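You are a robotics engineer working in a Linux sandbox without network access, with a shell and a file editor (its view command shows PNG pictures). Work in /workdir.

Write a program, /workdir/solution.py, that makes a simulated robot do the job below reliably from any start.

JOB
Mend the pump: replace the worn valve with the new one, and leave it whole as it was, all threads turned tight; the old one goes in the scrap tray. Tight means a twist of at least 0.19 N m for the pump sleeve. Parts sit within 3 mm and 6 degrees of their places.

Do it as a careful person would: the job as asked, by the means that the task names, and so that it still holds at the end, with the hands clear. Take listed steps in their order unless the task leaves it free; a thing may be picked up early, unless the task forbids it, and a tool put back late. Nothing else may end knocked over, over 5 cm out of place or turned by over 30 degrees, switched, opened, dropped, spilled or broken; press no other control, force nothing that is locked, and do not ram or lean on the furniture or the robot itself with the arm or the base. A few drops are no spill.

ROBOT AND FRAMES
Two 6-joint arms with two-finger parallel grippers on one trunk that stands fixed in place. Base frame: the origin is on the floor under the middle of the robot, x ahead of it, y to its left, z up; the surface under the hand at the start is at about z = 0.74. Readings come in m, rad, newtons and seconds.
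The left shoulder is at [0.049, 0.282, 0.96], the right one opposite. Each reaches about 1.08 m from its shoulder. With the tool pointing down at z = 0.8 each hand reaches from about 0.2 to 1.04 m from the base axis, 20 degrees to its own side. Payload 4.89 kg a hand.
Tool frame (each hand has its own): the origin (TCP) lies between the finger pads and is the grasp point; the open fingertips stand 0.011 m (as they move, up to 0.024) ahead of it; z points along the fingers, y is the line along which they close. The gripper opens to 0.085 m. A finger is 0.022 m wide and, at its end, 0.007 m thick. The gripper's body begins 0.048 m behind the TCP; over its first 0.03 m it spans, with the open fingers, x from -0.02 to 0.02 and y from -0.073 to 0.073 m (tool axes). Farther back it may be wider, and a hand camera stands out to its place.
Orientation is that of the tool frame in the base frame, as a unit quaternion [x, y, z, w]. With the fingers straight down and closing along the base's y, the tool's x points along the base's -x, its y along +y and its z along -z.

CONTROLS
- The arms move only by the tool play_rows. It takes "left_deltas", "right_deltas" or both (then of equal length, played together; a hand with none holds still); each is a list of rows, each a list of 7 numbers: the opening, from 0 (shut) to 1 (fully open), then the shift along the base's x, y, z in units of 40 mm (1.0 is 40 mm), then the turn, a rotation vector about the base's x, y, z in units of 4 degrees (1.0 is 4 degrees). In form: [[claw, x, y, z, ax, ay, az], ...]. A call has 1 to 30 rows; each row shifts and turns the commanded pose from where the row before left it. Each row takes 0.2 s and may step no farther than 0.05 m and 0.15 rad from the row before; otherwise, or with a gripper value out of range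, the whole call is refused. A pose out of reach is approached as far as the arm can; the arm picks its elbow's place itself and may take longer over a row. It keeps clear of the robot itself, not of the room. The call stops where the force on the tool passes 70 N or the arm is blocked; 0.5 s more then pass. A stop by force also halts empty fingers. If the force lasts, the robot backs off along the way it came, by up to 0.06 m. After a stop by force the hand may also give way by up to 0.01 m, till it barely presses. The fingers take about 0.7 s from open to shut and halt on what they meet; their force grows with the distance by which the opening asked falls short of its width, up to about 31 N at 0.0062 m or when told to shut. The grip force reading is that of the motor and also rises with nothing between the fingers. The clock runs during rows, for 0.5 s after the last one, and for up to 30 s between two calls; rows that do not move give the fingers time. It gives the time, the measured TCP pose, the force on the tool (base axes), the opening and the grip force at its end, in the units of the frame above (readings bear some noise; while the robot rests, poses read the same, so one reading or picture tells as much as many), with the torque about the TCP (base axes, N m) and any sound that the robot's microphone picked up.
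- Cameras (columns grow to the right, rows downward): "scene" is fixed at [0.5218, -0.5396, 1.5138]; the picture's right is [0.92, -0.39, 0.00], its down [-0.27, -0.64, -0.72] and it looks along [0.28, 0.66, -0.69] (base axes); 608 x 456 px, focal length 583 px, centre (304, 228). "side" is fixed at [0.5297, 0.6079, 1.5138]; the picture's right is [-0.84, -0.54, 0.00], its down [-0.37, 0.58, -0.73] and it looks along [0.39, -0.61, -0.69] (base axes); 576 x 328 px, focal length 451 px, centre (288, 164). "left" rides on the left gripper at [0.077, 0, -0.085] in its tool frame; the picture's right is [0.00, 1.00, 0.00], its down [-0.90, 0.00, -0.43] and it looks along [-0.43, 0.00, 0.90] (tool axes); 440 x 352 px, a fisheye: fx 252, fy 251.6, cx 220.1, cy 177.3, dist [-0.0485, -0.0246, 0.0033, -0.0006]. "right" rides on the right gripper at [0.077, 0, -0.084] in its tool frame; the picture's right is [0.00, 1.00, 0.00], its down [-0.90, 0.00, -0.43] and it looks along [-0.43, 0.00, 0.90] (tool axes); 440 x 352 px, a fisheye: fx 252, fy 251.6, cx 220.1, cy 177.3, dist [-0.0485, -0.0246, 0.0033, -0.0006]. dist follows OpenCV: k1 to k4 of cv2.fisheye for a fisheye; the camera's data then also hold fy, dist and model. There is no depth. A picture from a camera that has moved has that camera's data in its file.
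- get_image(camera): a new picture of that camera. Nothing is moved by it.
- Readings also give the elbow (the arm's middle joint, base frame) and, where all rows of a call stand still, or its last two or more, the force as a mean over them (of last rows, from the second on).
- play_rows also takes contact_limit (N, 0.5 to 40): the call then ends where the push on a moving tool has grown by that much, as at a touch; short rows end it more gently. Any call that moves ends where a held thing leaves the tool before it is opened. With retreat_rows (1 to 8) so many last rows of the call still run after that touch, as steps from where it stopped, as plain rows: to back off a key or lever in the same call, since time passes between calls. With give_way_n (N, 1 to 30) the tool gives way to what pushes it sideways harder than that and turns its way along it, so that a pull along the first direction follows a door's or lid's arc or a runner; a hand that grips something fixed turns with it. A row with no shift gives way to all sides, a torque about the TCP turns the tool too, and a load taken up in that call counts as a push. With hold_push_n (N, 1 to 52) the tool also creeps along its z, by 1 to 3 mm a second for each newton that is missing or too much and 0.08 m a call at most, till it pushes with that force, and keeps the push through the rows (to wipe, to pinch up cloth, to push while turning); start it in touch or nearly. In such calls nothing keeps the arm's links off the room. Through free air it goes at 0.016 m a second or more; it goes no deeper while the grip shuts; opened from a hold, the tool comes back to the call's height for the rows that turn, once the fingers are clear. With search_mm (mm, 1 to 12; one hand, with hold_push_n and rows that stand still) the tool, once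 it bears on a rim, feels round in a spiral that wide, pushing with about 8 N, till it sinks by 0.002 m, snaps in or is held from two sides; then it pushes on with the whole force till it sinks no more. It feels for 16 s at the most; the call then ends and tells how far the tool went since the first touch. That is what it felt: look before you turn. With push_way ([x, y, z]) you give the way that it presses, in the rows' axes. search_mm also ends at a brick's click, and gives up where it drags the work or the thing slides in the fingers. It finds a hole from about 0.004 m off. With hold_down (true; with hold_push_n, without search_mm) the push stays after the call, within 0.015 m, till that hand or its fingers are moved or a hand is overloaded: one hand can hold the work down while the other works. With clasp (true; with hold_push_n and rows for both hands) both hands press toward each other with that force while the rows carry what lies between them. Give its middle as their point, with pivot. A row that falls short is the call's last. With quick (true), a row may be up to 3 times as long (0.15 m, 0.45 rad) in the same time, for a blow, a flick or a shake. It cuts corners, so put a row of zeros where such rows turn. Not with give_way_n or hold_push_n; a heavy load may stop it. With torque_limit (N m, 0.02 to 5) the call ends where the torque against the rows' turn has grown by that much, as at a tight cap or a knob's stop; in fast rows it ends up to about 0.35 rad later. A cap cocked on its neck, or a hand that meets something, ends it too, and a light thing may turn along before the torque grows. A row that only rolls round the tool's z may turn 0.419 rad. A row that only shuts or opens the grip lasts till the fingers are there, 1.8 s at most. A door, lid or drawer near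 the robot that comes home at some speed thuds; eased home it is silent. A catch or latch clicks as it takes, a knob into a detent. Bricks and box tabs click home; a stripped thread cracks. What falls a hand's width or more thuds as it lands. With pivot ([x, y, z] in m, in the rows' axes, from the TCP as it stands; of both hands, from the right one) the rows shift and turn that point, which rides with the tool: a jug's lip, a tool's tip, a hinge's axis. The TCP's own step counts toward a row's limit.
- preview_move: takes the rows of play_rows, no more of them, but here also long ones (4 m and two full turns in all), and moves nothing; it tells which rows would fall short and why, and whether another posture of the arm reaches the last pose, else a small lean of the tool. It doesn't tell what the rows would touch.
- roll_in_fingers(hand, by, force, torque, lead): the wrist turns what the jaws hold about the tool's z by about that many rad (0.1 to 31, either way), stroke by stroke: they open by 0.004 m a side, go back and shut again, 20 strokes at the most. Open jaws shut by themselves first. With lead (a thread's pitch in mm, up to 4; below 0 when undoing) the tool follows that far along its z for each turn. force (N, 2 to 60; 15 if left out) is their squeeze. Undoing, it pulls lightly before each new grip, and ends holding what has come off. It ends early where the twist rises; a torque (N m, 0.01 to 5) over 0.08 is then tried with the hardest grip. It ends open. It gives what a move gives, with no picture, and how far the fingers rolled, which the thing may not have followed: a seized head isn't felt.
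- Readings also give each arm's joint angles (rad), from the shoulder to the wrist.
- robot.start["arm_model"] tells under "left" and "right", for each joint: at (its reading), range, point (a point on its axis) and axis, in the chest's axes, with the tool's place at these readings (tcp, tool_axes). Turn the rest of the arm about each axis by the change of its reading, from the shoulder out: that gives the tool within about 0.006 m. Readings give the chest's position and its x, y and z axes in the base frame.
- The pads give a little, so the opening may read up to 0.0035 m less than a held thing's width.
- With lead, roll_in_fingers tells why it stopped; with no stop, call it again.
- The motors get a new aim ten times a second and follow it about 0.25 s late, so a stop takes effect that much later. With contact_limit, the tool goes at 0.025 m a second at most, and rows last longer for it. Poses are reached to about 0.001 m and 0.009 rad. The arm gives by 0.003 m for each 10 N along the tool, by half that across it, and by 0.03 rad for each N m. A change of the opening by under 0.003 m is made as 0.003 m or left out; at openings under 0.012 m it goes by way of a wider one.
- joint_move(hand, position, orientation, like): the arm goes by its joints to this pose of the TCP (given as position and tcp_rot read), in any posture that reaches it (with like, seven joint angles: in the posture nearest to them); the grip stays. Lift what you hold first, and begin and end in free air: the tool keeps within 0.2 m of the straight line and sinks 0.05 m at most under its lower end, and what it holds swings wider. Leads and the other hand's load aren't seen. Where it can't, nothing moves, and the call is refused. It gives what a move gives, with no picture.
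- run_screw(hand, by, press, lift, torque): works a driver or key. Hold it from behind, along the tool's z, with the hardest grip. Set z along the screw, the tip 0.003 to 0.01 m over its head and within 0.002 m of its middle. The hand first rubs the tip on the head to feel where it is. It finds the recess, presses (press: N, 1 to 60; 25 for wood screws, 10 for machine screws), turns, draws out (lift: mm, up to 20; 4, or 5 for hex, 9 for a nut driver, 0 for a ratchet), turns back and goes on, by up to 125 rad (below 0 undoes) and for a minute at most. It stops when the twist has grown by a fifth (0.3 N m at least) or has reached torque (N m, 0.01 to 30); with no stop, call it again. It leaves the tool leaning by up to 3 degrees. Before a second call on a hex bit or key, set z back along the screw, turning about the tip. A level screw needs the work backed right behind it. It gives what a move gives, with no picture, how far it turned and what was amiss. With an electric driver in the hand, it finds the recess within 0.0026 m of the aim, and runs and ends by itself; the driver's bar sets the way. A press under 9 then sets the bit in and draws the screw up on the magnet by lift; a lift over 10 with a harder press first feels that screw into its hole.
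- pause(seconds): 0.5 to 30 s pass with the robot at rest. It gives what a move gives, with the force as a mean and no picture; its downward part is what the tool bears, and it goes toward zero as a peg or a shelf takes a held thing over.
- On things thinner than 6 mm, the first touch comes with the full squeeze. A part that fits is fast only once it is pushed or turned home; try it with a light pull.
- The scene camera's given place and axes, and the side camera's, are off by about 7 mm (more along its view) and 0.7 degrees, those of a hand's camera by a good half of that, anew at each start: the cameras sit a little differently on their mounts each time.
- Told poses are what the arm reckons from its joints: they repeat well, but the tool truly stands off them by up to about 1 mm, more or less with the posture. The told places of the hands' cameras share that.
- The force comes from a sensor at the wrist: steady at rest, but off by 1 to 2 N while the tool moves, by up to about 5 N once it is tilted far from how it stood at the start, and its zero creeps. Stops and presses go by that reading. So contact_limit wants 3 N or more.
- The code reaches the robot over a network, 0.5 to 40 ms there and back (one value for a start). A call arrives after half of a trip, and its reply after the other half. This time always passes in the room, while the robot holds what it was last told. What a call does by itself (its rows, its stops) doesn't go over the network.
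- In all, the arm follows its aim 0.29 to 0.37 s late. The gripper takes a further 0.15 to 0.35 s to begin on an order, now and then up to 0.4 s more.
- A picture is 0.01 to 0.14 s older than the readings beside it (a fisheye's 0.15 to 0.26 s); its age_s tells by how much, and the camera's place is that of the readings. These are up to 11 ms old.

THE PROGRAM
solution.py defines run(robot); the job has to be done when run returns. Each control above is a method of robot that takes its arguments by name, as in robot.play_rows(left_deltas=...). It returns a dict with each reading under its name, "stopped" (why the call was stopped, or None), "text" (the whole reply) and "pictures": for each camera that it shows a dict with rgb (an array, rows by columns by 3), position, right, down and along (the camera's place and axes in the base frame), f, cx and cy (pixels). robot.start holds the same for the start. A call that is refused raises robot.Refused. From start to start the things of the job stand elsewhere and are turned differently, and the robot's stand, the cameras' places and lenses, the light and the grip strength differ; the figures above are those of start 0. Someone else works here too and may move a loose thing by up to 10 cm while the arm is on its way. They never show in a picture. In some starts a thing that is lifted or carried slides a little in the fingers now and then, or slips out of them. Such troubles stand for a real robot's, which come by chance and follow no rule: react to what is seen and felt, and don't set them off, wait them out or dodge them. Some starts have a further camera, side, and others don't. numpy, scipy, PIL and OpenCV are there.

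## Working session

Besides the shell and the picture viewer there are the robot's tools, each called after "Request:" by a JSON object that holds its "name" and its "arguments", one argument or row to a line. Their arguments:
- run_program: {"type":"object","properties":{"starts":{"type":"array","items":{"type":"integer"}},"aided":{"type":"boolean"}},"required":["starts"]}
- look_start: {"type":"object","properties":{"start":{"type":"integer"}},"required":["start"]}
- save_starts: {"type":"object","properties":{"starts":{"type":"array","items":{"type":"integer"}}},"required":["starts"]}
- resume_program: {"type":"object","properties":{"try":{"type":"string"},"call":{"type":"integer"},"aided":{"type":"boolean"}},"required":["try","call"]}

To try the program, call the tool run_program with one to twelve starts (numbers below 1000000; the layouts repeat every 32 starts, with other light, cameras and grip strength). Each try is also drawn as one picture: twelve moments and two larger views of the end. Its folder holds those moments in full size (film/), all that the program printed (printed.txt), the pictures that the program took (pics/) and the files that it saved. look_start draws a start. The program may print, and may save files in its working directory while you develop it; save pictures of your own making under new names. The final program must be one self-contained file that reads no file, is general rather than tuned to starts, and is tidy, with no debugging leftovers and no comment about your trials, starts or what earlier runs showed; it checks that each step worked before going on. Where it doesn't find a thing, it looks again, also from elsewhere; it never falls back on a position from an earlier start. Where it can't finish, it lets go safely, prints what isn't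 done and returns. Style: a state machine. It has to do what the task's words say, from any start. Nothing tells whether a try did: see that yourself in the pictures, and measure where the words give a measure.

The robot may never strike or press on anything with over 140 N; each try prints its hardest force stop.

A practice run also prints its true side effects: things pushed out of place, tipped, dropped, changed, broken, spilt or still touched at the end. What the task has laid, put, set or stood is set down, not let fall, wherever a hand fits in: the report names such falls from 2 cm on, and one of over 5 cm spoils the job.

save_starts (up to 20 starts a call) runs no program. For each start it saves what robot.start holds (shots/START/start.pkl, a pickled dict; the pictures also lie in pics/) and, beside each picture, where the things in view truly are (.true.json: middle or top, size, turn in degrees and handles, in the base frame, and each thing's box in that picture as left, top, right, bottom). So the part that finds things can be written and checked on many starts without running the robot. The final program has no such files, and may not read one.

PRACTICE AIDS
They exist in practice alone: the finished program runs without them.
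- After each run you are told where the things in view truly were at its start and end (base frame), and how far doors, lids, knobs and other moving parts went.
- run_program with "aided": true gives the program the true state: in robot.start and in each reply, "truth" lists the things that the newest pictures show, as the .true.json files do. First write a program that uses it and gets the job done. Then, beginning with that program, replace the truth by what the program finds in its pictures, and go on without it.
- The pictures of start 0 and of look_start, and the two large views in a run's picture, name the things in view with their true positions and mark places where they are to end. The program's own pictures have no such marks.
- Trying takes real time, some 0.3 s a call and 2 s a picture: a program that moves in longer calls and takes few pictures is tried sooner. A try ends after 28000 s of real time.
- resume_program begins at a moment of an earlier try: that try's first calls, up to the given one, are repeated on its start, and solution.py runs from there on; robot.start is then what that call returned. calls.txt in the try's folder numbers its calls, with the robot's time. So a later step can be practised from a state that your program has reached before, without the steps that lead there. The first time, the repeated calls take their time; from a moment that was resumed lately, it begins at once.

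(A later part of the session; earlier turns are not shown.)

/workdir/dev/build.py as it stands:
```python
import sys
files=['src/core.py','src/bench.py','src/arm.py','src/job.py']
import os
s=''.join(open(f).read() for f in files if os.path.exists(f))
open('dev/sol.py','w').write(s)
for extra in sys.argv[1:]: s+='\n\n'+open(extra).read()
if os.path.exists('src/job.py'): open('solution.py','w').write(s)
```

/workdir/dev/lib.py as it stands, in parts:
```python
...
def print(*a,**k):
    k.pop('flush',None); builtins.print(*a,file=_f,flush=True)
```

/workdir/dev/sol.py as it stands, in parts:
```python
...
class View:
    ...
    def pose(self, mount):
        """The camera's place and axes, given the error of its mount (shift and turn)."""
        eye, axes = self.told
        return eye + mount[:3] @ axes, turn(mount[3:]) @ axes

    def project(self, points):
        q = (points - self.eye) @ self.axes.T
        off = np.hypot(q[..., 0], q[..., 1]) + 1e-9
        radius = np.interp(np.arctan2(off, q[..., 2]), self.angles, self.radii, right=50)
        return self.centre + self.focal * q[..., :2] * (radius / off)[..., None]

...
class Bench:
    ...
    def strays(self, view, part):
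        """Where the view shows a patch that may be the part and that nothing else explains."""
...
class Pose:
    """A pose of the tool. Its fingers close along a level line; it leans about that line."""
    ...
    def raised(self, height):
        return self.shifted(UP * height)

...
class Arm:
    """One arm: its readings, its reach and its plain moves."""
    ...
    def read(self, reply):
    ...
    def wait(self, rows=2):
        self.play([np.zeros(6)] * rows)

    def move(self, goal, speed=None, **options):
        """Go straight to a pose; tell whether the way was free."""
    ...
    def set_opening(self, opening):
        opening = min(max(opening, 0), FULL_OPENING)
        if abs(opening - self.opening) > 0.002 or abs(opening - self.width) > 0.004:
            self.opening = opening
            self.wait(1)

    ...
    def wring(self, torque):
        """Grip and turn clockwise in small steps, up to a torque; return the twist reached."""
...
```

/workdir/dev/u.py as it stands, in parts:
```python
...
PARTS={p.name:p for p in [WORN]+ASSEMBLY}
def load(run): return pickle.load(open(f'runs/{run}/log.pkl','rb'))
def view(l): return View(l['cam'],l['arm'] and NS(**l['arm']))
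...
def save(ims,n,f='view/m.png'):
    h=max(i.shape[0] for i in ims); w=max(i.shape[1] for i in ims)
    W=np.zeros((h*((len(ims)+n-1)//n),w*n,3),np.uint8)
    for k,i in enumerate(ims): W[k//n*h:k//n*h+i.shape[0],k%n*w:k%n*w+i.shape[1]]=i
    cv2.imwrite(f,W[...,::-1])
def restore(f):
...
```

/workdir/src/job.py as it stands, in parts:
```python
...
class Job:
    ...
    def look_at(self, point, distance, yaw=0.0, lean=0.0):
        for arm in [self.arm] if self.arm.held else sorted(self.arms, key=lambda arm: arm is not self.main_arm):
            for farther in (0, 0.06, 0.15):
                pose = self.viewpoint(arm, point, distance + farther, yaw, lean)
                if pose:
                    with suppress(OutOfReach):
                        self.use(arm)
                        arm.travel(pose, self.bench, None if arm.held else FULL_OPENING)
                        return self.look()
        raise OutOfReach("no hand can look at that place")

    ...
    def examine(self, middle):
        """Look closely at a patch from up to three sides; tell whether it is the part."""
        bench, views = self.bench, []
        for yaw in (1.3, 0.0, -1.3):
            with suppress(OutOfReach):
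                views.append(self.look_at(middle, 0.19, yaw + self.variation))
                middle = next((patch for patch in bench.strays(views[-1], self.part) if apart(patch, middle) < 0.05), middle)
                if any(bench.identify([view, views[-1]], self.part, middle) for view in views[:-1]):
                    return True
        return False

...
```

```bash
cd /workdir; for d in runs/026_*; do echo "--- $d"; grep -E "DROP|identify|!!|round|STILL|END|take False" $d/log.txt | grep -v "slipped\|!! plan" | cut -c1-135 | sed 's/Setback//; s/OutOfReach//; s/identify/id/' | uniq -c | sed 's/^ *1 //' | tail -n +2 | head -26; done
```

```text
--- runs/026_start164
   DROP pump sleeve set_down at [0.688 0.249 0.959] off pump 0.052 call 46
   id False 14 [ 1.133 -0.054  0.761] ([-0.125, 0.256, 0.028], 90)
      2    id False 15 [ 1.133 -0.054  0.761] ([-0.125, 0.256, 0.028], 90)
   id False 18 [1.003 0.715 0.761] ([-0.125, 0.256, 0.028], 90)
   id False 21 [ 0.996 -0.201  0.761] ([-0.125, 0.256, 0.028], 90)
      2    id False 22 [ 0.996 -0.201  0.761] ([-0.125, 0.256, 0.028], 90)
   id False 24 [ 0.407 -0.164  0.761] ([-0.125, 0.256, 0.028], 90)
      2    id False 25 [ 0.407 -0.164  0.761] ([-0.125, 0.256, 0.028], 90)
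   id False 30 [0.883 0.552 0.761] ([-0.125, 0.256, 0.028], 90)
      2    id False 31 [0.883 0.552 0.761] ([-0.125, 0.256, 0.028], 90)
   id False 33 [ 0.898 -0.058  0.761] ([-0.125, 0.256, 0.028], 90)
      2    id False 34 [ 0.898 -0.058  0.761] ([-0.125, 0.256, 0.028], 90)
  !! ('the arm fell short of its aim')
   id False 39 [ 0.927 -0.248  0.761] ([-0.125, 0.256, 0.028], 90)
      2    id False 40 [ 0.927 -0.248  0.761] ([-0.125, 0.256, 0.028], 90)
   id False 45 [ 0.714 -0.292  0.761] ([-0.125, 0.256, 0.028], 90)
      2    id False 46 [ 0.714 -0.292  0.761] ([-0.125, 0.256, 0.028], 90)
   id False 49 [ 1.164 -0.23   0.761] ([-0.125, 0.256, 0.028], 90)
      2    id False 50 [ 1.164 -0.23   0.761] ([-0.125, 0.256, 0.028], 90)
   id False 53 [1.016 0.736 0.761] ([-0.125, 0.256, 0.028], 90)
   id False 56 [0.743 0.054 0.761] ([-0.125, 0.256, 0.028], 90)
      2    id False 57 [0.743 0.054 0.761] ([-0.125, 0.256, 0.028], 90)
   id False 60 [ 0.678 -0.243  0.761] ([-0.125, 0.256, 0.028], 90)
      2    id False 61 [ 0.678 -0.243  0.761] ([-0.125, 0.256, 0.028], 90)
   id False 64 [1.09  0.066 0.761] ([-0.125, 0.256, 0.028], 90)
      2    id False 65 [1.09  0.066 0.761] ([-0.125, 0.256, 0.028], 90)
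--- runs/026_start165
   DROP pump sleeve set_down at [0.847 0.15  0.959] off pump 0.042 call 46
   id False 14 [ 1.231 -0.081  0.761] ([0.547, 0.14, 0.771], 180)
      2    id False 15 [ 1.231 -0.081  0.761] ([0.547, 0.14, 0.771], 180)
   id True 18 [0.559 0.138 0.761] at [0.5478, 0.1394, 0.771] tilt 180 az 180 err [0.8, -0.6, 0.0] truetilt 180
   id True 23 [0.754 0.107 0.761] at [0.7507, 0.111, 0.7698] tilt 91 az -105 err [-0.3, -0.0, 2.8] truetilt 90
   DROP pump plunger set_down at [0.749 0.22  0.804] off pump 0.157 call 133
   id True 30 [0.75  0.219 0.751] at [0.7491, 0.2192, 0.757] tilt 0 az -0 err [-0.9, -0.8, 0.0] truetilt 0
   DROP worn valve set_down at [0.794 0.138 0.846] off pump 0.096 call 216
   id True 41 [0.806 0.189 0.751] at [0.8078, 0.1925, 0.7511] tilt 105 az 58 err [-1.2, -1.5, 2.1] truetilt 104
      7   !! ('no grip on the worn valve is in reach')
END t=426 calls 250 real 233
--- runs/026_start166
   DROP pump sleeve set_down at [0.736 0.25  0.96 ] off pump 0.104 call 46
   id True 14 [0.742 0.248 0.761] at [0.743, 0.248, 0.771] tilt 0 az -0 err [-0.0, -1.0, -0.0] truetilt 0
   DROP pump plunger set_down at [0.814 0.393 0.921] off pump 0.146 call 70
   id True 18 [0.812 0.368 0.751] at [0.8109, 0.368, 0.757] tilt 0 az -0 err [-1.1, -1.0, 0.0] truetilt 0
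   DROP pump bellows set_down at [0.782 0.295 0.906] off pump 0.073 call 94
   id False 23 [0.509 0.688 0.755] ([0.557, 0.651, 0.759], 89)
      2    id False 24 [0.509 0.688 0.755] ([0.557, 0.651, 0.759], 89)
   id False 27 [0.436 0.262 0.755] ([0.557, 0.651, 0.759], 89)
      2    id False 28 [0.436 0.262 0.755] ([0.557, 0.651, 0.759], 89)
   id False 30 [0.434 0.361 0.755] ([0.557, 0.651, 0.759], 89)
      2    id False 31 [0.434 0.361 0.755] ([0.557, 0.651, 0.759], 89)
   id True 35 [0.559 0.657 0.755] at [0.5592, 0.6581, 0.756] tilt 85 az -23 err [2.2, 7.1, -3.0] truetilt 89
      8   !! ('no grip on the pump bellows is in reach')
END t=309 calls 170 real 168
--- runs/026_start167
   DROP pump plunger set_down at [0.79  0.21  0.921] off pump 0.060 call 67
   id True 16 [0.795 0.526 0.751] at [0.7938, 0.5248, 0.757] tilt 0 az -0 err [-2.2, -0.2, -0.0] truetilt 0
   DROP pump bellows set_down at [0.75  0.31  0.859] off pump 0.164 call 92
   id True 20 [0.654 0.341 0.755] at [0.6476, 0.3412, 0.763] tilt 0 az -0 err [-0.4, 0.2, 0.0] truetilt 180
   DROP valve guide set_down at [0.83  0.31  0.902] off pump 0.165 call 116
   id True 24 [0.825 0.245 0.749] at [0.8276, 0.2449, 0.754] tilt 0 az -180 err [-1.4, 0.9, -0.0] truetilt 0
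   DROP worn valve set_down at [ 0.785 -0.04   0.889] off pump 0.190 call 140
   id True 28 [ 0.817 -0.012  0.751] at [0.823, -0.0113, 0.7503] tilt 107 az 5 err [-2.0, 0.7, 1.3] truetilt 104
   id True 33 [0.666 0.037 0.751] at [0.6708, 0.0366, 0.7506] tilt 105 az -8 err [-2.2, 0.6, 1.6] truetilt 105
   id True 38 [0.663 0.031 0.751] at [0.6677, 0.0303, 0.7515] tilt 107 az 0 err [-2.3, 0.3, 2.5] truetilt 105
   round False [0.7878 0.1479 0.8546]
   DROP valve guide put_in at [0.789 0.15  0.881] off pump 0.000 call 269
   id True 51 [0.638 0.343 0.755] at [0.632, 0.3468, 0.763] tilt 0 az -0 err [-1.0, 0.8, 0.0] truetilt 180
   id True 58 [0.791 0.422 0.751] at [0.7903, 0.4225, 0.757] tilt 0 az 0 err [-1.7, 0.5, 0.0] truetilt 0
   DROP pump sleeve put_in at [0.71  0.15  0.962] off pump 0.079 call 387
   id True 65 [0.684 0.15  0.761] at [0.6784, 0.1501, 0.771] tilt 0 az -0 err [-0.6, 1.1, -0.0] truetilt 0
END t=751 calls 434 real 396
--- runs/026_start168
   DROP pump sleeve set_down at [0.822 0.203 0.96 ] off pump 0.019 call 44
   DROP valve guide set_down at [0.729 0.371 0.839] off pump 0.203 call 126
   id True 21 [0.728 0.363 0.749] at [0.7307, 0.3625, 0.754] tilt 0 az -180 err [0.7, 0.5, 0.0] truetilt 0
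   DROP worn valve set_down at [0.841 0.2   0.889] off pump 0.000 call 149
   DROP new valve put_in at [0.84  0.2   0.873] off pump 0.001 call 219
   DROP pump plunger put_in at [0.839 0.307 0.922] off pump 0.107 call 291
   id True 39 [0.841 0.45  0.751] at [0.8403, 0.4504, 0.757] tilt 0 az -0 err [0.3, 0.4, 0.0] truetilt 0
   DROP pump sleeve put_in at [0.841 0.2   0.916] off pump 0.001 call 344
   id False 53 [ 1.039 -0.045  0.761] ([0.678, 0.114, 0.771], 0)
      2    id False 54 [ 1.039 -0.045  0.761] ([0.678, 0.114, 0.771], 0)
   id True 56 [0.688 0.114 0.761] at [0.6784, 0.1145, 0.771] tilt 0 az -180 err [0.4, 0.5, -0.0] truetilt 0
END t=954 calls 477 real 471
--- runs/026_start169
   DROP pump sleeve set_down at [0.741 0.151 0.96 ] off pump 0.000 call 46
   DROP new valve put_in at [0.798 0.166 0.891] off pump 0.059 call 167
   id True 28 [0.837 0.178 0.751] at [0.8375, 0.1775, 0.757] tilt 0 az -0 err [1.5, 0.5, 0.0] truetilt 0
   DROP pump bellows put_in at [0.742 0.15  0.872] off pump 0.001 call 247
   STILL HELD
  !! feel_down ('dev: drop failed')
  !! ('dev: drop failed')
   DROP pump plunger put_in at [0.654 0.107 0.923] off pump 0.098 call 297
   id True 42 [0.611 0.096 0.751] at [0.6101, 0.0963, 0.757] tilt 0 az -0 err [1.1, 1.3, 0.0] truetilt 0
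   DROP pump sleeve put_in at [0.671 0.17  0.962] off pump 0.073 call 347
   id False 49 [ 1.124 -0.133  0.761] ([0.63, 0.182, 0.771], 0)
      2    id False 50 [ 1.124 -0.133  0.761] ([0.63, 0.182, 0.771], 0)
   id True 52 [0.636 0.183 0.761] at [0.6312, 0.1832, 0.771] tilt 0 az 0 err [1.2, 1.2, -0.0] truetilt 0
END t=732 calls 405 real 376
--- runs/026_start170
   DROP pump plunger set_down at [0.85  0.31  0.785] off pump 0.164 call 69
   STILL HELD
  !! feel_down ('dev: drop failed')
  !! ('dev: drop failed')
   DROP pump bellows set_down at [0.861 0.296 0.905] off pump 0.147 call 92
   id True 18 [0.918 0.255 0.755] at [0.9153, 0.2552, 0.76] tilt 92 az 23 err [0.3, 1.2, 1.0] truetilt 89
      8   !! ('no grip on the pump bellows is in reach')
END t=228 calls 123 real 121
--- runs/026_start171
   DROP pump sleeve set_down at [0.66 0.1  0.96] off pump 0.031 call 47
   id True 15 [0.555 0.091 0.761] at [0.5436, 0.0899, 0.7699] tilt 93 az 154 err [-10.4, -30.1, 1.9] truetilt 90
   take False 0.0 False y 0.1
   id True 22 [0.611 0.108 0.751] at [0.6123, 0.108, 0.757] tilt 180 az 180 err [2.3, 1.0, 0.0] truetilt 180
   id True 27 [0.611 0.104 0.751] at [0.6118, 0.1067, 0.757] tilt 180 az 180 err [1.8, -0.3, 0.0] truetilt 180
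   id True 32 [0.611 0.111 0.751] at [0.6128, 0.109, 0.757] tilt 180 az -0 err [2.8, 2.0, 0.0] truetilt 180
   id True 37 [0.8   0.074 0.751] at [0.8009, 0.0741, 0.757] tilt 0 az -0 err [0.9, 0.1, 0.0] truetilt 0
   id True 40 [0.611 0.099 0.751] at [0.6112, 0.1054, 0.757] tilt 180 az 180 err [1.2, -1.6, 0.0] truetilt 180
   id True 45 [0.693 0.264 0.751] at [0.6917, 0.2587, 0.7618] tilt 106 az 178 err [1.7, 0.7, 0.8] truetilt 103
   DROP pump plunger set_down at [0.7   0.266 0.782] off pump 0.167 call 221
   STILL HELD
  !! feel_down ('dev: drop failed')
  !! ('dev: drop failed')
   DROP pump bellows set_down at [0.729 0.26  0.808] off pump 0.164 call 246
   id True 52 [0.746 0.263 0.755] at [0.7395, 0.2635, 0.763] tilt 0 az -0 err [1.5, 0.5, 0.0] truetilt 0
   DROP worn valve set_down at [ 0.613 -0.094  0.848] off pump 0.209 call 290
   id True 58 [ 0.613 -0.093  0.751] at [0.6121, -0.0933, 0.761] tilt 0 az 180 err [1.1, 0.7, -0.0] truetilt 0
   DROP valve guide put_in at [0.691 0.1   0.904] off pump 0.001 call 341
   id True 65 [0.682 0.247 0.749] at [0.6838, 0.2467, 0.754] tilt 0 az -180 err [0.8, 0.7, 0.0] truetilt 0
   DROP pump bellows put_in at [0.723 0.209 0.908] off pump 0.114 call 398
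   id True 72 [0.829 0.419 0.755] at [0.8256, 0.419, 0.7621] tilt 94 az 59 err [-0.4, -1.0, 3.1] truetilt 89
   DROP pump plunger put_in at [0.786 0.173 0.923] off pump 0.120 call 467
   id True 82 [0.791 0.174 0.751] at [0.7913, 0.1753, 0.757] tilt 0 az -0 err [1.3, 0.3, 0.0] truetilt 0
   DROP pump sleeve put_in at [0.672 0.105 0.96 ] off pump 0.019 call 517
   take False 0.0451 False y 0.1
  !! ("the sleeve isn't on the pump")
--- runs/026_start172
   DROP pump sleeve set_down at [0.636 0.201 0.96 ] off pump 0.104 call 49
   id False 15 [ 1.119 -0.127  0.761] ([0.478, 0.446, 0.768], 90)
      2    id False 16 [ 1.119 -0.127  0.761] ([0.478, 0.446, 0.768], 90)
   id False 18 [1.128 0.519 0.761] ([0.478, 0.446, 0.768], 90)
      2    id False 19 [1.128 0.519 0.761] ([0.478, 0.446, 0.768], 90)
   id False 22 [0.966 0.694 0.761] ([0.478, 0.446, 0.768], 90)
   id True 24 [0.482 0.458 0.761] at [0.4779, 0.4472, 0.7702] tilt 89 az -56 err [-0.1, 1.2, 2.2] truetilt 90
   id False 30 [ 0.855 -0.28   0.761] ([0.577, 0.243, 0.771], 0)
      2    id False 31 [ 0.855 -0.28   0.761] ([0.577, 0.243, 0.771], 0)
   id True 33 [0.585 0.237 0.761] at [0.5775, 0.2435, 0.771] tilt 0 az -0 err [0.5, 0.5, 0.0] truetilt 0
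   DROP pump plunger set_down at [0.601 0.13  0.788] off pump 0.156 call 144
   STILL HELD
  !! feel_down ('dev: drop failed')
  !! ('dev: drop failed')
   DROP worn valve set_down at [0.731 0.124 0.89 ] off pump 0.078 call 206
   id True 43 [0.716 0.068 0.751] at [0.718, 0.0675, 0.757] tilt 0 az 0 err [0.0, 0.5, -0.0] truetilt 0
   DROP new valve set_down at [0.879 0.07  0.903] off pump 0.191 call 253
   id True 52 [0.885 0.069 0.751] at [0.884, 0.0706, 0.7536] tilt 107 az 94 err [-1.0, -1.4, 4.6] truetilt 104
   DROP new valve set_down at [0.826 0.097 0.874] off pump 0.135 call 279
   id True 57 [ 0.889 -0.055  0.751] at [0.889, -0.0552, 0.757] tilt 0 az -0 err [-0.0, -0.2, 0.0] truetilt 0
   DROP valve guide put_in at [0.74  0.201 0.874] off pump 0.000 call 356
   DROP pump plunger put_in at [0.739 0.3   0.923] off pump 0.100 call 403
   id False 71 [0.727 0.253 0.751] ([0.72, 0.257, 0.779], 103)
   id True 72 [0.717 0.253 0.751] at [0.7197, 0.2572, 0.7793] tilt 102 az 94 err [-0.3, 0.2, 0.3] truetilt 103
   id False 76 [0.726 0.254 0.751] ([0.72, 0.257, 0.779], 103)
   id True 77 [0.713 0.25  0.751] at [0.7199, 0.2575, 0.7791] tilt 106 az 94 err [-0.1, 0.5, 0.1] truetilt 103
--- runs/026_start173
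   DROP pump bellows set_down at [0.75  0.141 0.906] off pump 0.056 call 87
   id True 19 [0.622 0.139 0.755] at [0.619, 0.1347, 0.76] tilt 88 az -144 err [1.0, 1.7, 1.0] truetilt 89
      8   !! ('no grip on the pump bellows is in reach')
END t=234 calls 123 real 116
--- runs/026_start174
   DROP pump plunger set_down at [0.79  0.36  0.871] off pump 0.161 call 66
   id True 16 [0.791 0.354 0.751] at [0.7902, 0.3541, 0.757] tilt 0 az -0 err [-0.8, -0.9, 0.0] truetilt 0
   DROP pump bellows set_down at [0.671 0.08  0.843] off pump 0.168 call 91
   id False 20 [0.677 0.065 0.755] ([0.607, 0.003, 0.763], 0)
      2    id False 21 [0.677 0.065 0.755] ([0.607, 0.003, 0.763], 0)
   id False 23 [0.991 0.309 0.755] ([0.607, 0.003, 0.763], 0)
      2    id False 24 [0.991 0.309 0.755] ([0.607, 0.003, 0.763], 0)
   id True 27 [0.615 0.003 0.755] at [0.6076, 0.0028, 0.763] tilt 0 az -0 err [0.6, -0.2, 0.0] truetilt 0
   DROP valve guide set_down at [0.71  0.05  0.804] off pump 0.169 call 140
   id True 31 [0.708 0.049 0.749] at [0.7098, 0.0494, 0.754] tilt 0 az 180 err [-0.2, -0.6, 0.0] truetilt 0
   DROP new valve put_in at [0.789 0.2   0.874] off pump 0.001 call 192
   DROP valve guide put_in at [0.736 0.1   0.904] off pump 0.113 call 215
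   id False 41 [ 0.913 -0.312  0.749] ([0.708, 0.054, 0.754], 0)
      2    id False 42 [ 0.913 -0.312  0.749] ([0.708, 0.054, 0.754], 0)
   id True 44 [0.706 0.055 0.749] at [0.7079, 0.0539, 0.754] tilt 0 az 0 err [-0.1, -0.1, 0.0] truetilt 0
   round True [0.7918 0.2004 0.8564]
   DROP pump plunger put_in at [0.79  0.199 0.909] off pump 0.001 call 307
   STILL HELD
  !! ('dev: drop failed')
   DROP pump sleeve put_in at [0.789 0.2   0.912] off pump 0.000 call 360
      7   !! ("the sleeve didn't come off its thread")
END t=928 calls 457 real 432
--- runs/026_start175
   DROP pump plunger set_down at [0.841 0.31  0.87 ] off pump 0.159 call 71
   id True 17 [0.842 0.309 0.751] at [0.8415, 0.3094, 0.757] tilt 0 az -180 err [-0.5, 0.4, -0.0] truetilt 0
   DROP pump bellows set_down at [0.72  0.269 0.81 ] off pump 0.168 call 97
   id False 21 [1.254 0.588 0.755] ([0.723, 0.281, 0.763], 0)
      2    id False 22 [1.254 0.588 0.755] ([0.723, 0.281, 0.763], 0)
   id True 24 [0.731 0.281 0.755] at [0.7238, 0.2821, 0.763] tilt 0 az -0 err [0.8, 1.1, 0.0] truetilt 0
   DROP valve guide set_down at [0.721 0.03  0.856] off pump 0.170 call 131
   id False 28 [ 1.294 -0.353  0.749] ([0.72, 0.031, 0.754], 0)
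      2    id False 29 [ 1.294 -0.353  0.749] ([0.72, 0.031, 0.754], 0)
   id False 31 [ 0.985 -0.523  0.749] ([0.72, 0.031, 0.754], 0)
      2    id False 32 [ 0.941 -0.532  0.749] ([0.72, 0.031, 0.754], 0)
   id False 35 [1.11  0.6   0.749] ([0.72, 0.031, 0.754], 0)
   id True 37 [0.718 0.032 0.749] at [0.7204, 0.032, 0.754] tilt 0 az 180 err [0.4, 1.0, 0.0] truetilt 0
   DROP new valve put_in at [0.84  0.15  0.877] off pump 0.001 call 255
   DROP valve guide put_in at [0.721 0.032 0.903] off pump 0.168 call 277
   id False 53 [ 0.983 -0.504  0.749] ([0.708, 0.039, 0.754], 0)
      2    id False 54 [ 0.983 -0.504  0.749] ([0.708, 0.039, 0.754], 0)
   id True 56 [0.707 0.042 0.749] at [0.7084, 0.0403, 0.754] tilt 0 az 180 err [0.4, 1.3, 0.0] truetilt 0
   id True 65 [0.842 0.309 0.751] at [0.8417, 0.3097, 0.757] tilt 0 az 180 err [-0.3, 0.7, -0.0] truetilt 0
   DROP pump sleeve put_in at [0.76  0.151 0.962] off pump 0.080 call 410
   id True 72 [0.721 0.273 0.761] at [0.7064, 0.2757, 0.771] tilt 180 az 180 err [2.4, 0.7, 0.0] truetilt 180
   id False 77 [ 0.987 -0.302  0.761] ([0.704, 0.275, 0.771], 180)
      2    id False 78 [ 0.987 -0.302  0.761] ([0.704, 0.275, 0.771], 180)
   id True 80 [0.714 0.265 0.761] at [0.7055, 0.2745, 0.771] tilt 180 az 180 err [1.5, -0.5, 0.0] truetilt 180
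   DROP pump sleeve set_down at [0.708 0.12  0.782] off pump 0.135 call 467
   STILL HELD
```

```bash
cd /workdir && cat > /tmp/a.py <<'E'
exec(open('dev/u.py').read())
ims=[]
for run,i in (('164',12),('164',28),('165',12),('172',13),('175',26),('175',51)):
    L=load('026_start'+run); l=L[i]; v=view(l); j,d=restore(l['snap']); b=j.bench; p=PARTS[l['part']]
    S=b.strays(v,p); im=v.rgb.clip(0,255).astype(np.uint8).copy()
    odd=(~v.ground&~v.hidden); e=odd&~cv2.erode(odd.astype(np.uint8),np.ones((3,3))).astype(bool); im[e]=(255,0,255)
    for k,m in enumerate(S): cv2.circle(im,np.rint(v.project(m)).astype(int).tolist(),8,(255,0,0) if k<2 else (0,0,255),2)
    ims.append(im); print(run,i,l['state'],p.name,np.round(S,2).tolist())
save(ims,3)
E
python3 /tmp/a.py
```

```text
164 12 search pump sleeve [[1.13, -0.05, 0.76]]
164 28 search pump sleeve [[0.88, 0.55, 0.76], [0.9, -0.06, 0.76]]
165 12 search pump sleeve [[1.23, -0.08, 0.76]]
172 13 search pump sleeve [[1.12, -0.13, 0.76], [1.13, 0.52, 0.76], [0.48, 0.46, 0.76]]
175 26 search valve guide [[1.29, -0.35, 0.75], [0.98, -0.52, 0.75], [0.72, 0.03, 0.75]]
175 51 search valve guide [[0.98, -0.5, 0.75], [0.71, 0.04, 0.75]]
```

View /workdir/view/m.png

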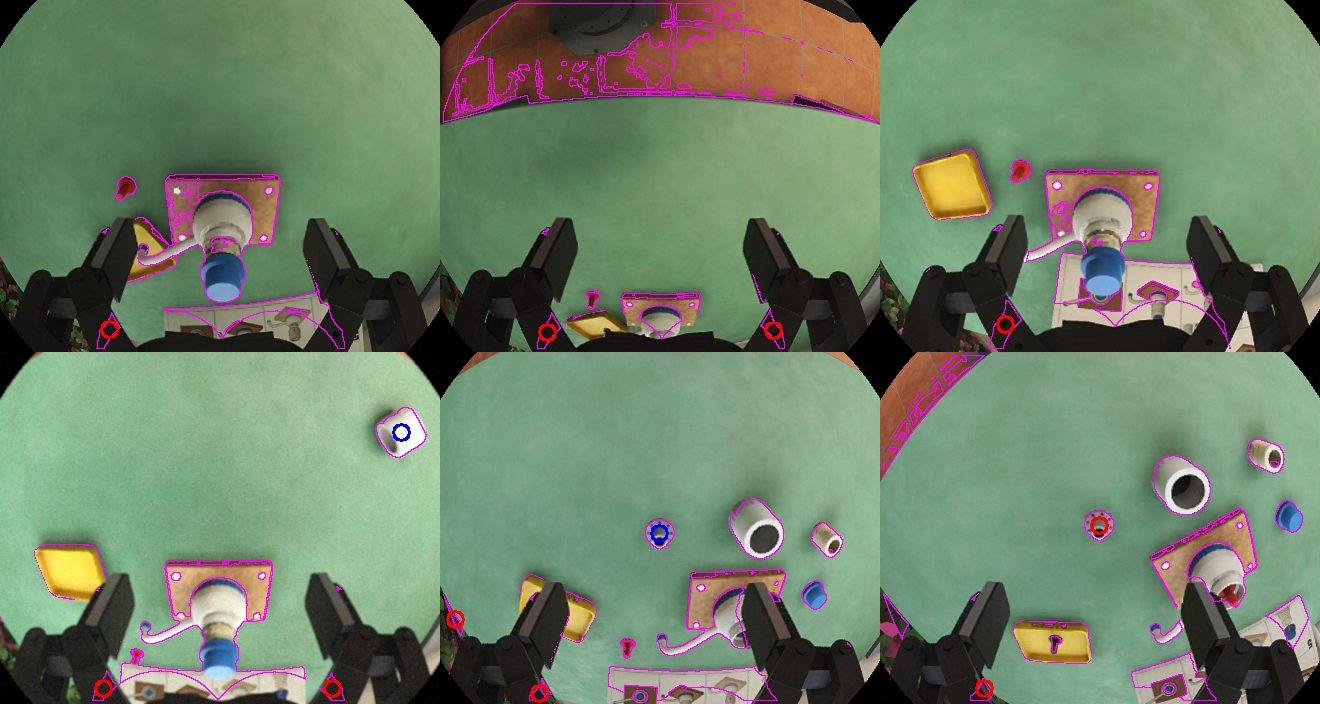

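```bash
cd /workdir && grep -n -A22 "DROP pump sleeve put_in" runs/026_start174/log.txt | cut -c1-200; echo; grep -A22 "DROP pump sleeve put_in" runs/026_start171/log.txt | cut -c1-170; echo; grep -A30 "id.* True 22 " runs/026_start171/log.txt | cut -c1-170; echo; tail -32 runs/026_start175/log.txt | head -22 | cut -c1-170
```

```text
134:   DROP pump sleeve put_in at [0.789 0.2   0.912] off pump 0.000 call 360
135-  !! feel_down Setback('a part slipped out of the fingers')
136-  !! Setback('a part slipped out of the fingers')
137-== recover pump sleeve pump t=589 call 361
138-== check_seat pump sleeve pump t=593 call 365
139-   feel 6.8 off [-0.1, 0.3] F [0.4, -0.1, 0.1] w 0.0432 yaw 0 lean 0 [0.79, 0.2, 0.848]
140-== take_off pump sleeve aside t=602 call 371
141-   plan left aside [0.79  0.199 0.867] yaw -30 lean 0
142-   take True 0.0557 [-0.7, -0.0, 50.4] y -0.8
143-   stop: roll_in_fingers the twist at the wrist rose to the torque asked for
144-   roll [0.7893 0.1999 0.8684] yaw -7 0.0696
145-   stop: roll_in_fingers the twist at the wrist rose to the torque asked for
146-   roll [0.7894 0.1996 0.8689] yaw 18 0.0701
147-  !! Setback("the sleeve didn't come off its thread")
148-== recover pump sleeve aside t=638 call 379
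149-== take_off pump sleeve aside t=644 call 383
150-   plan left aside [0.79  0.199 0.867] yaw 30 lean 0
151-   take True 0.0547 [0.4, -0.0, 48.9] y -0.6
152-   stop: roll_in_fingers the twist at the wrist rose to the torque asked for
153-   roll [0.7905 0.1999 0.867 ] yaw 60 0.0684
154-   stop: roll_in_fingers the twist at the wrist rose to the torque asked for
155-   roll [0.79   0.1998 0.8676] yaw 82 0.0696
156-  !! Setback("the sleeve didn't come off its thread")

   DROP pump sleeve put_in at [0.672 0.105 0.96 ] off pump 0.019 call 517
  !! Setback('a part slipped out of the fingers')
== recover pump sleeve pump t=798 call 518
== check_seat pump sleeve pump t=802 call 522
   feel -4.5 off [0.5, -0.5] F [-0.7, 0.5, 2.1] w 0.0429 yaw 0 lean 0 [0.482, 0.194, 0.768]
== tighten pump sleeve None t=813 call 528
   take False 0.0451 False y 0.1
  !! Setback("the sleeve isn't on the pump")
== recover pump sleeve None t=821 call 532
== check_seat pump sleeve None t=825 call 536
   feel -4.3 off [0.5, 0.1] F [-0.9, 0.8, 0.9] w 0.0431 yaw 0 lean 0 [0.482, 0.194, 0.768]
== tighten pump sleeve None t=834 call 541
   take False 0.0451 False y 0.1
  !! Setback("the sleeve isn't on the pump")
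== recover pump sleeve None t=841 call 545
== check_seat pump sleeve None t=845 call 549
   feel -4.2 off [0.5, -0.6] F [-1.0, 0.7, 1.2] w 0.0431 yaw 0 lean 0 [0.482, 0.194, 0.768]
== tighten pump sleeve None t=854 call 554
   take False 0.0451 False y -0.7
  !! Setback("the sleeve isn't on the pump")
== recover pump sleeve None t=862 call 558
== check_seat pump sleeve None t=866 call 562
   feel -4.2 off [0.5, 0.1] F [-0.3, 0.3, 1.3] w 0.0431 yaw 0 lean 0 [0.482, 0.194, 0.768]

   identify True 22 [0.611 0.108 0.751] at [0.6123, 0.108, 0.757] tilt 180 az 180 err [2.3, 1.0, 0.0] truetilt 180
== pick_up pump plunger aside t=223 call 112
   plan left on its side [0.604 0.113 0.78 ] yaw -30 lean -40
   track True at [0.6137, 0.1027, 0.757] tilt 180 az -0 err [3.7, -4.3, 0.0] truetilt 180
   track False at [0.6137, 0.1027, 0.757] tilt 180 az -0 err [3.7, -4.3, 0.0] truetilt 180
== recover pump plunger aside t=233 call 118
== search pump plunger None t=237 call 122
   identify True 27 [0.611 0.104 0.751] at [0.6118, 0.1067, 0.757] tilt 180 az 180 err [1.8, -0.3, 0.0] truetilt 180
== pick_up pump plunger aside t=249 call 131
   plan left on its side [0.603 0.112 0.78 ] yaw -30 lean -40
   track True at [0.6133, 0.102, 0.757] tilt 180 az -0 err [3.3, -5.0, 0.0] truetilt 180
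   track False at [0.6133, 0.102, 0.757] tilt 180 az -0 err [3.3, -5.0, 0.0] truetilt 180
== recover pump plunger aside t=258 call 137
== search pump plunger None t=262 call 141
   identify True 32 [0.611 0.111 0.751] at [0.6128, 0.109, 0.757] tilt 180 az -0 err [2.8, 2.0, 0.0] truetilt 180
== pick_up pump plunger aside t=274 call 150
   plan left on its side [0.603 0.112 0.78 ] yaw -15 lean -40
   track True at [0.6141, 0.106, 0.757] tilt 180 az -180 err [4.1, -1.0, 0.0] truetilt 180
   track False at [0.6141, 0.106, 0.757] tilt 180 az -180 err [4.1, -1.0, 0.0] truetilt 180
== recover pump plunger aside t=284 call 156
== search new valve None t=288 call 160
   identify True 37 [0.8   0.074 0.751] at [0.8009, 0.0741, 0.757] tilt 0 az -0 err [0.9, 0.1, 0.0] truetilt 0
== search pump plunger None t=299 call 169
   identify True 40 [0.611 0.099 0.751] at [0.6112, 0.1054, 0.757] tilt 180 az 180 err [1.2, -1.6, 0.0] truetilt 180
== pick_up pump plunger aside t=312 call 178
   plan left on its side [0.604 0.112 0.78 ] yaw -45 lean -40
   track True at [0.6139, 0.1026, 0.757] tilt 180 az 180 err [3.9, -4.4, 0.0] truetilt 180
   track False at [0.6139, 0.1026, 0.757] tilt 180 az 180 err [3.9, -4.4, 0.0] truetilt 180
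   take True 0.0455 [-2.4, -0.0, 11.9] y -1.2
== set_down pump plunger aside t=326 call 187
   feel -5.9 off [0.9, 0.3] F [0.3, -0.1, 0.8] w 0.0455 yaw 0 lean 36 [0.69, 0.261, 0.761]

   identify True 80 [0.714 0.265 0.761] at [0.7055, 0.2745, 0.771] tilt 180 az 180 err [1.5, -0.5, 0.0] truetilt 180
== pick_up pump sleeve aside t=726 call 452
   plan left on its side [0.698 0.279 0.802] yaw -30 lean -40
   track True at [0.7053, 0.2753, 0.771] tilt 180 az 180 err [1.3, 0.3, 0.0] truetilt 180
   track True at [0.7052, 0.2751, 0.771] tilt 180 az 180 err [1.2, 0.1, 0.0] truetilt 180
   take True 0.0552 [-6.3, -0.0, 6.0] y -0.1
== set_down pump sleeve aside t=741 call 461
   DROP pump sleeve set_down at [0.708 0.12  0.782] off pump 0.135 call 467
   STILL HELD
  !! feel_down Setback('dev: drop failed')
  !! Setback('dev: drop failed')
== recover pump sleeve aside t=753 call 468
== set_down pump sleeve aside t=756 call 470
  !! Setback('there is no place for the pump sleeve')
== recover pump sleeve aside t=756 call 470
== set_down pump sleeve aside t=758 call 472
  !! Setback('there is no place for the pump sleeve')
== recover pump sleeve aside t=758 call 472
== set_down pump sleeve aside t=761 call 474
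  !! Setback('there is no place for the pump sleeve')
== recover pump sleeve aside t=761 call 474
== set_down pump sleeve aside t=763 call 476
```

```bash
cd /workdir && cat dev/x_tight.py | head -30; sed -n '368,380p' runs/026_start174/calls.txt | cut -c1-220; grep -A24 "DROP at" runs/025_start152/log.txt | cut -c1-150
```

```text
def run(robot):
    arm = Arm(robot, "left")
    f = open('log.txt','w')
    def P(*a): print(*a, file=f, flush=True)
    def T():
        r = robot.get_image(camera='left'); return [(t['yaw'], t['centre'][2]) for t in r['truth'] if t['name']=='pump sleeve']
    arm.opening = FULL_OPENING
    arm.wait(3)
    arm.move(Pose(np.array([0.7904,0.099,0.96])))
    arm.move(Pose(np.array([0.7904,0.099,0.861])), 0.025, contact_limit=8)
    arm.wait()
    P('slack', arm.twist, T())
    arm.set_opening(0); arm.wait(2)
    P('shut', arm.twist, arm.width, np.degrees(arm.pose.yaw), T())
    for step, n in ((0.05,10),(0.2,8),(0.5,6),(-0.5,5),(-0.2,14)):
        for k in range(n):
            r = robot.play_rows(left_deltas=[[0,0,0,0,0,0,step]]*2+[[0]*7]*2); arm.read(r)
            P(step, round(arm.twist,3), round(np.degrees(arm.pose.yaw),2), T())
            if arm.twist < -0.55: break
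    arm.release()
    P('open', arm.twist, np.degrees(arm.pose.yaw), T())
    arm.set_opening(0); arm.wait(2)
    for step, n in ((0.05,10),(0.2,8)):
        for k in range(n):
            r = robot.play_rows(left_deltas=[[0,0,0,0,0,0,step]]*2+[[0]*7]*2); arm.read(r)
            P(step, round(arm.twist,3), round(np.degrees(arm.pose.yaw),2), T())
368 598.5 s play_rows
369 599.9 s play_rows
370 601.2 s play_rows
371 602.3 s play_rows
372 604.0 s play_rows
373 605.0 s play_rows
374 605.0 s get_image
375 608.3 s play_rows
376 610.4 s play_rows
377 611.2 s play_rows
378 624.7 s roll_in_fingers
379 638.3 s roll_in_fingers
380 640.5 s play_rows
   DROP at [0.735 0.152 0.961] call 287
  !! Setback('a part slipped out of the fingers')
== recover pump sleeve pump t=485 call 290
== check_seat pump sleeve pump t=490 call 294
   feel 6.9 off [0.5, 0.1] F [-0.3, -0.4, 0.9] w 0.0428 yaw 0 lean 0 [0.74, 0.15, 0.848]
== take_off pump sleeve aside t=500 call 300
   plan left aside [0.74  0.151 0.868] yaw 0 lean 0
   take True 0.056 [0.7, 0.0, 49.5] y 0.6
   stop: roll_in_fingers the twist at the wrist rose to the torque asked for
   roll [0.744  0.1497 0.8689] yaw -9 0.0692
   stop: roll_in_fingers the twist at the wrist rose to the torque asked for
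   roll [0.7442 0.1513 0.8693] yaw 15 0.0688
  !! Setback("the sleeve didn't come off its thread")
== recover pump sleeve aside t=539 call 308
== take_off pump sleeve aside t=545 call 312
   plan left aside [0.74  0.151 0.868] yaw 0 lean 0
   take True 0.0556 [-0.2, 0.0, 49.3] y 0.3
   stop: roll_in_fingers the twist at the wrist rose to the torque asked for
   roll [0.7384 0.1499 0.8682] yaw 13 0.0692
   stop: roll_in_fingers it has come off its thread and is still held
   roll [0.7401 0.1498 0.8778] yaw 145 0.0556
== set_down pump sleeve aside t=609 call 321
   feel 4.9 off [0.2, 0.4] F [-0.7, 0.3, 0.3] w 0.0552 yaw 0 lean -0 [0.601, 0.15, 0.771]
   track True at [0.6013, 0.1507, 0.771] tilt 0 az 180 err [0.3, 0.7, -0.0] truetilt 0
== pick_up pump sleeve pump t=627 call 333
```

```bash
cd /workdir && cat > dev/x_c.py <<'E'
def run(robot):
    arm = Arm.__new__(Arm); arm.robot, arm.side, arm.sign = robot, 'left', 1; arm.held = None; arm.mount = np.zeros(6); arm.read(robot.start); arm.opening = 0.08
    f = open('log.txt','w')
    def P(*a): print(*a, file=f, flush=True)
    def T():
        r = robot.get_image(camera='left'); return [(t['yaw'], t['tilt'], t['centre']) for t in r['truth'] if t['name']=='pump sleeve']
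    arm.wait(3); P(T())
    arm.move(Pose(np.array([0.79,0.1995,0.867])), 0.025, contact_limit=8)
    arm.set_opening(0); arm.wait(2); P('shut', arm.twist, arm.width, T())
    if MODE == 'lift':
        P(arm.move(arm.pose.raised(0.02), 0.01, contact_limit=10), arm.place, T())
    for k in range(3):
        r = robot.roll_in_fingers(hand='left', by=20, force=30, lead=3, torque=0.5); arm.read(r)
        P(r['text'][:600]); P(arm.place, T())
        if 'twist' in arm.stopped: break
    P(arm.wring(0.5), T())
E
echo "MODE='screw'" > /tmp/m.py; python3 dev/build.py /tmp/m.py dev/x_c.py
```

```text
(no output)
```

Request:
{"name": "resume_program", "arguments": {
  "try": "026_start174",
  "call": 371,
  "aided": true
}}

```text
start 174: the program ran to its end; ended at 678 s after 12 calls; force stops 0; side effects: pump sleeve is still touched; picture: runs/027_start174/film.png
truly, at the start (base frame, m): new valve middle [0.88, 0.119, 0.757], turned -31.0 degrees; pump plunger middle [0.79, 0.2, 0.875], turned -90.0 degrees; pump sleeve middle [0.79, 0.2, 0.842], turned -90.0 degrees; scrap tray top [0.829, -0.072, 0.744], turned -102.0 degrees
truly, at the end (base frame, m): new valve middle [0.79, 0.2, 0.828], turned -39.0 degrees; pump plunger middle [0.79, 0.2, 0.875], turned -59.0 degrees; pump sleeve middle [0.79, 0.2, 0.842], turned -92.0 degrees; worn valve middle [0.825, -0.074, 0.761], turned -90.0 degrees; scrap tray top [0.829, -0.072, 0.744], turned -102.0 degrees; scrap tray middle [0.829, -0.072, 0.751], turned -102.0 degrees; pump leaflet middle [1.078, 0.063, 0.873], turned -81.0 degrees
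```

```bash
cd /workdir && cut -c1-330 runs/027_start174/log.txt | grep -v "^left_\|^right_\|^chest\|^time" | head -20; echo "MODE='lift'" > /tmp/m.py; python3 dev/build.py /tmp/m.py dev/x_c.py
```

```text
[(-90.0, 0, [0.79, 0.2, 0.848])]
shut -0.009659980340019659 0.0559 [(-91.0, 0, [0.79, 0.2, 0.848])]
[0.7903 0.1997 0.8623] [(-91.0, 0, [0.79, 0.2, 0.842])]
0.7298442565330888 [(-92.0, 0, [0.79, 0.2, 0.842])]
```

Request:
{"name": "resume_program", "arguments": {
  "try": "026_start174",
  "call": 371,
  "aided": true
}}

```text
start 174: the program ran to its end; ended at 694 s after 15 calls; force stops 0; side effects: pump sleeve is still touched; picture: runs/028_start174/film.png
truly, at the start (base frame, m): new valve middle [0.88, 0.119, 0.757], turned -31.0 degrees; pump plunger middle [0.79, 0.2, 0.875], turned -90.0 degrees; pump sleeve middle [0.79, 0.2, 0.842], turned -90.0 degrees; scrap tray top [0.829, -0.072, 0.744], turned -102.0 degrees
truly, at the end (base frame, m): pump plunger middle [0.791, 0.2, 0.875], turned -60.0 degrees; pump sleeve middle [0.79, 0.2, 0.842], turned 108.0 degrees; worn valve middle [0.825, -0.074, 0.761], turned -90.0 degrees; scrap tray top [0.829, -0.072, 0.744], turned -102.0 degrees; scrap tray middle [0.829, -0.072, 0.751], turned -102.0 degrees; pump leaflet middle [1.078, 0.063, 0.873], turned -81.0 degrees
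```

```bash
cd /workdir && cut -c1-330 runs/028_start174/log.txt | grep -v "^left_\|^right_\|^chest\|^time" | head -20
```

```text
[(-90.0, 0, [0.79, 0.2, 0.848])]
shut -0.01987996012003988 0.0559 [(-91.0, 0, [0.79, 0.2, 0.848])]
True [0.7899 0.1987 0.886 ] [(-91.0, 0, [0.79, 0.199, 0.868])]
rig
[0.7901 0.1999 0.8804] [(110.0, 0, [0.79, 0.2, 0.842])]
0.6888582463102958 [(108.0, 0, [0.79, 0.2, 0.842])]
```

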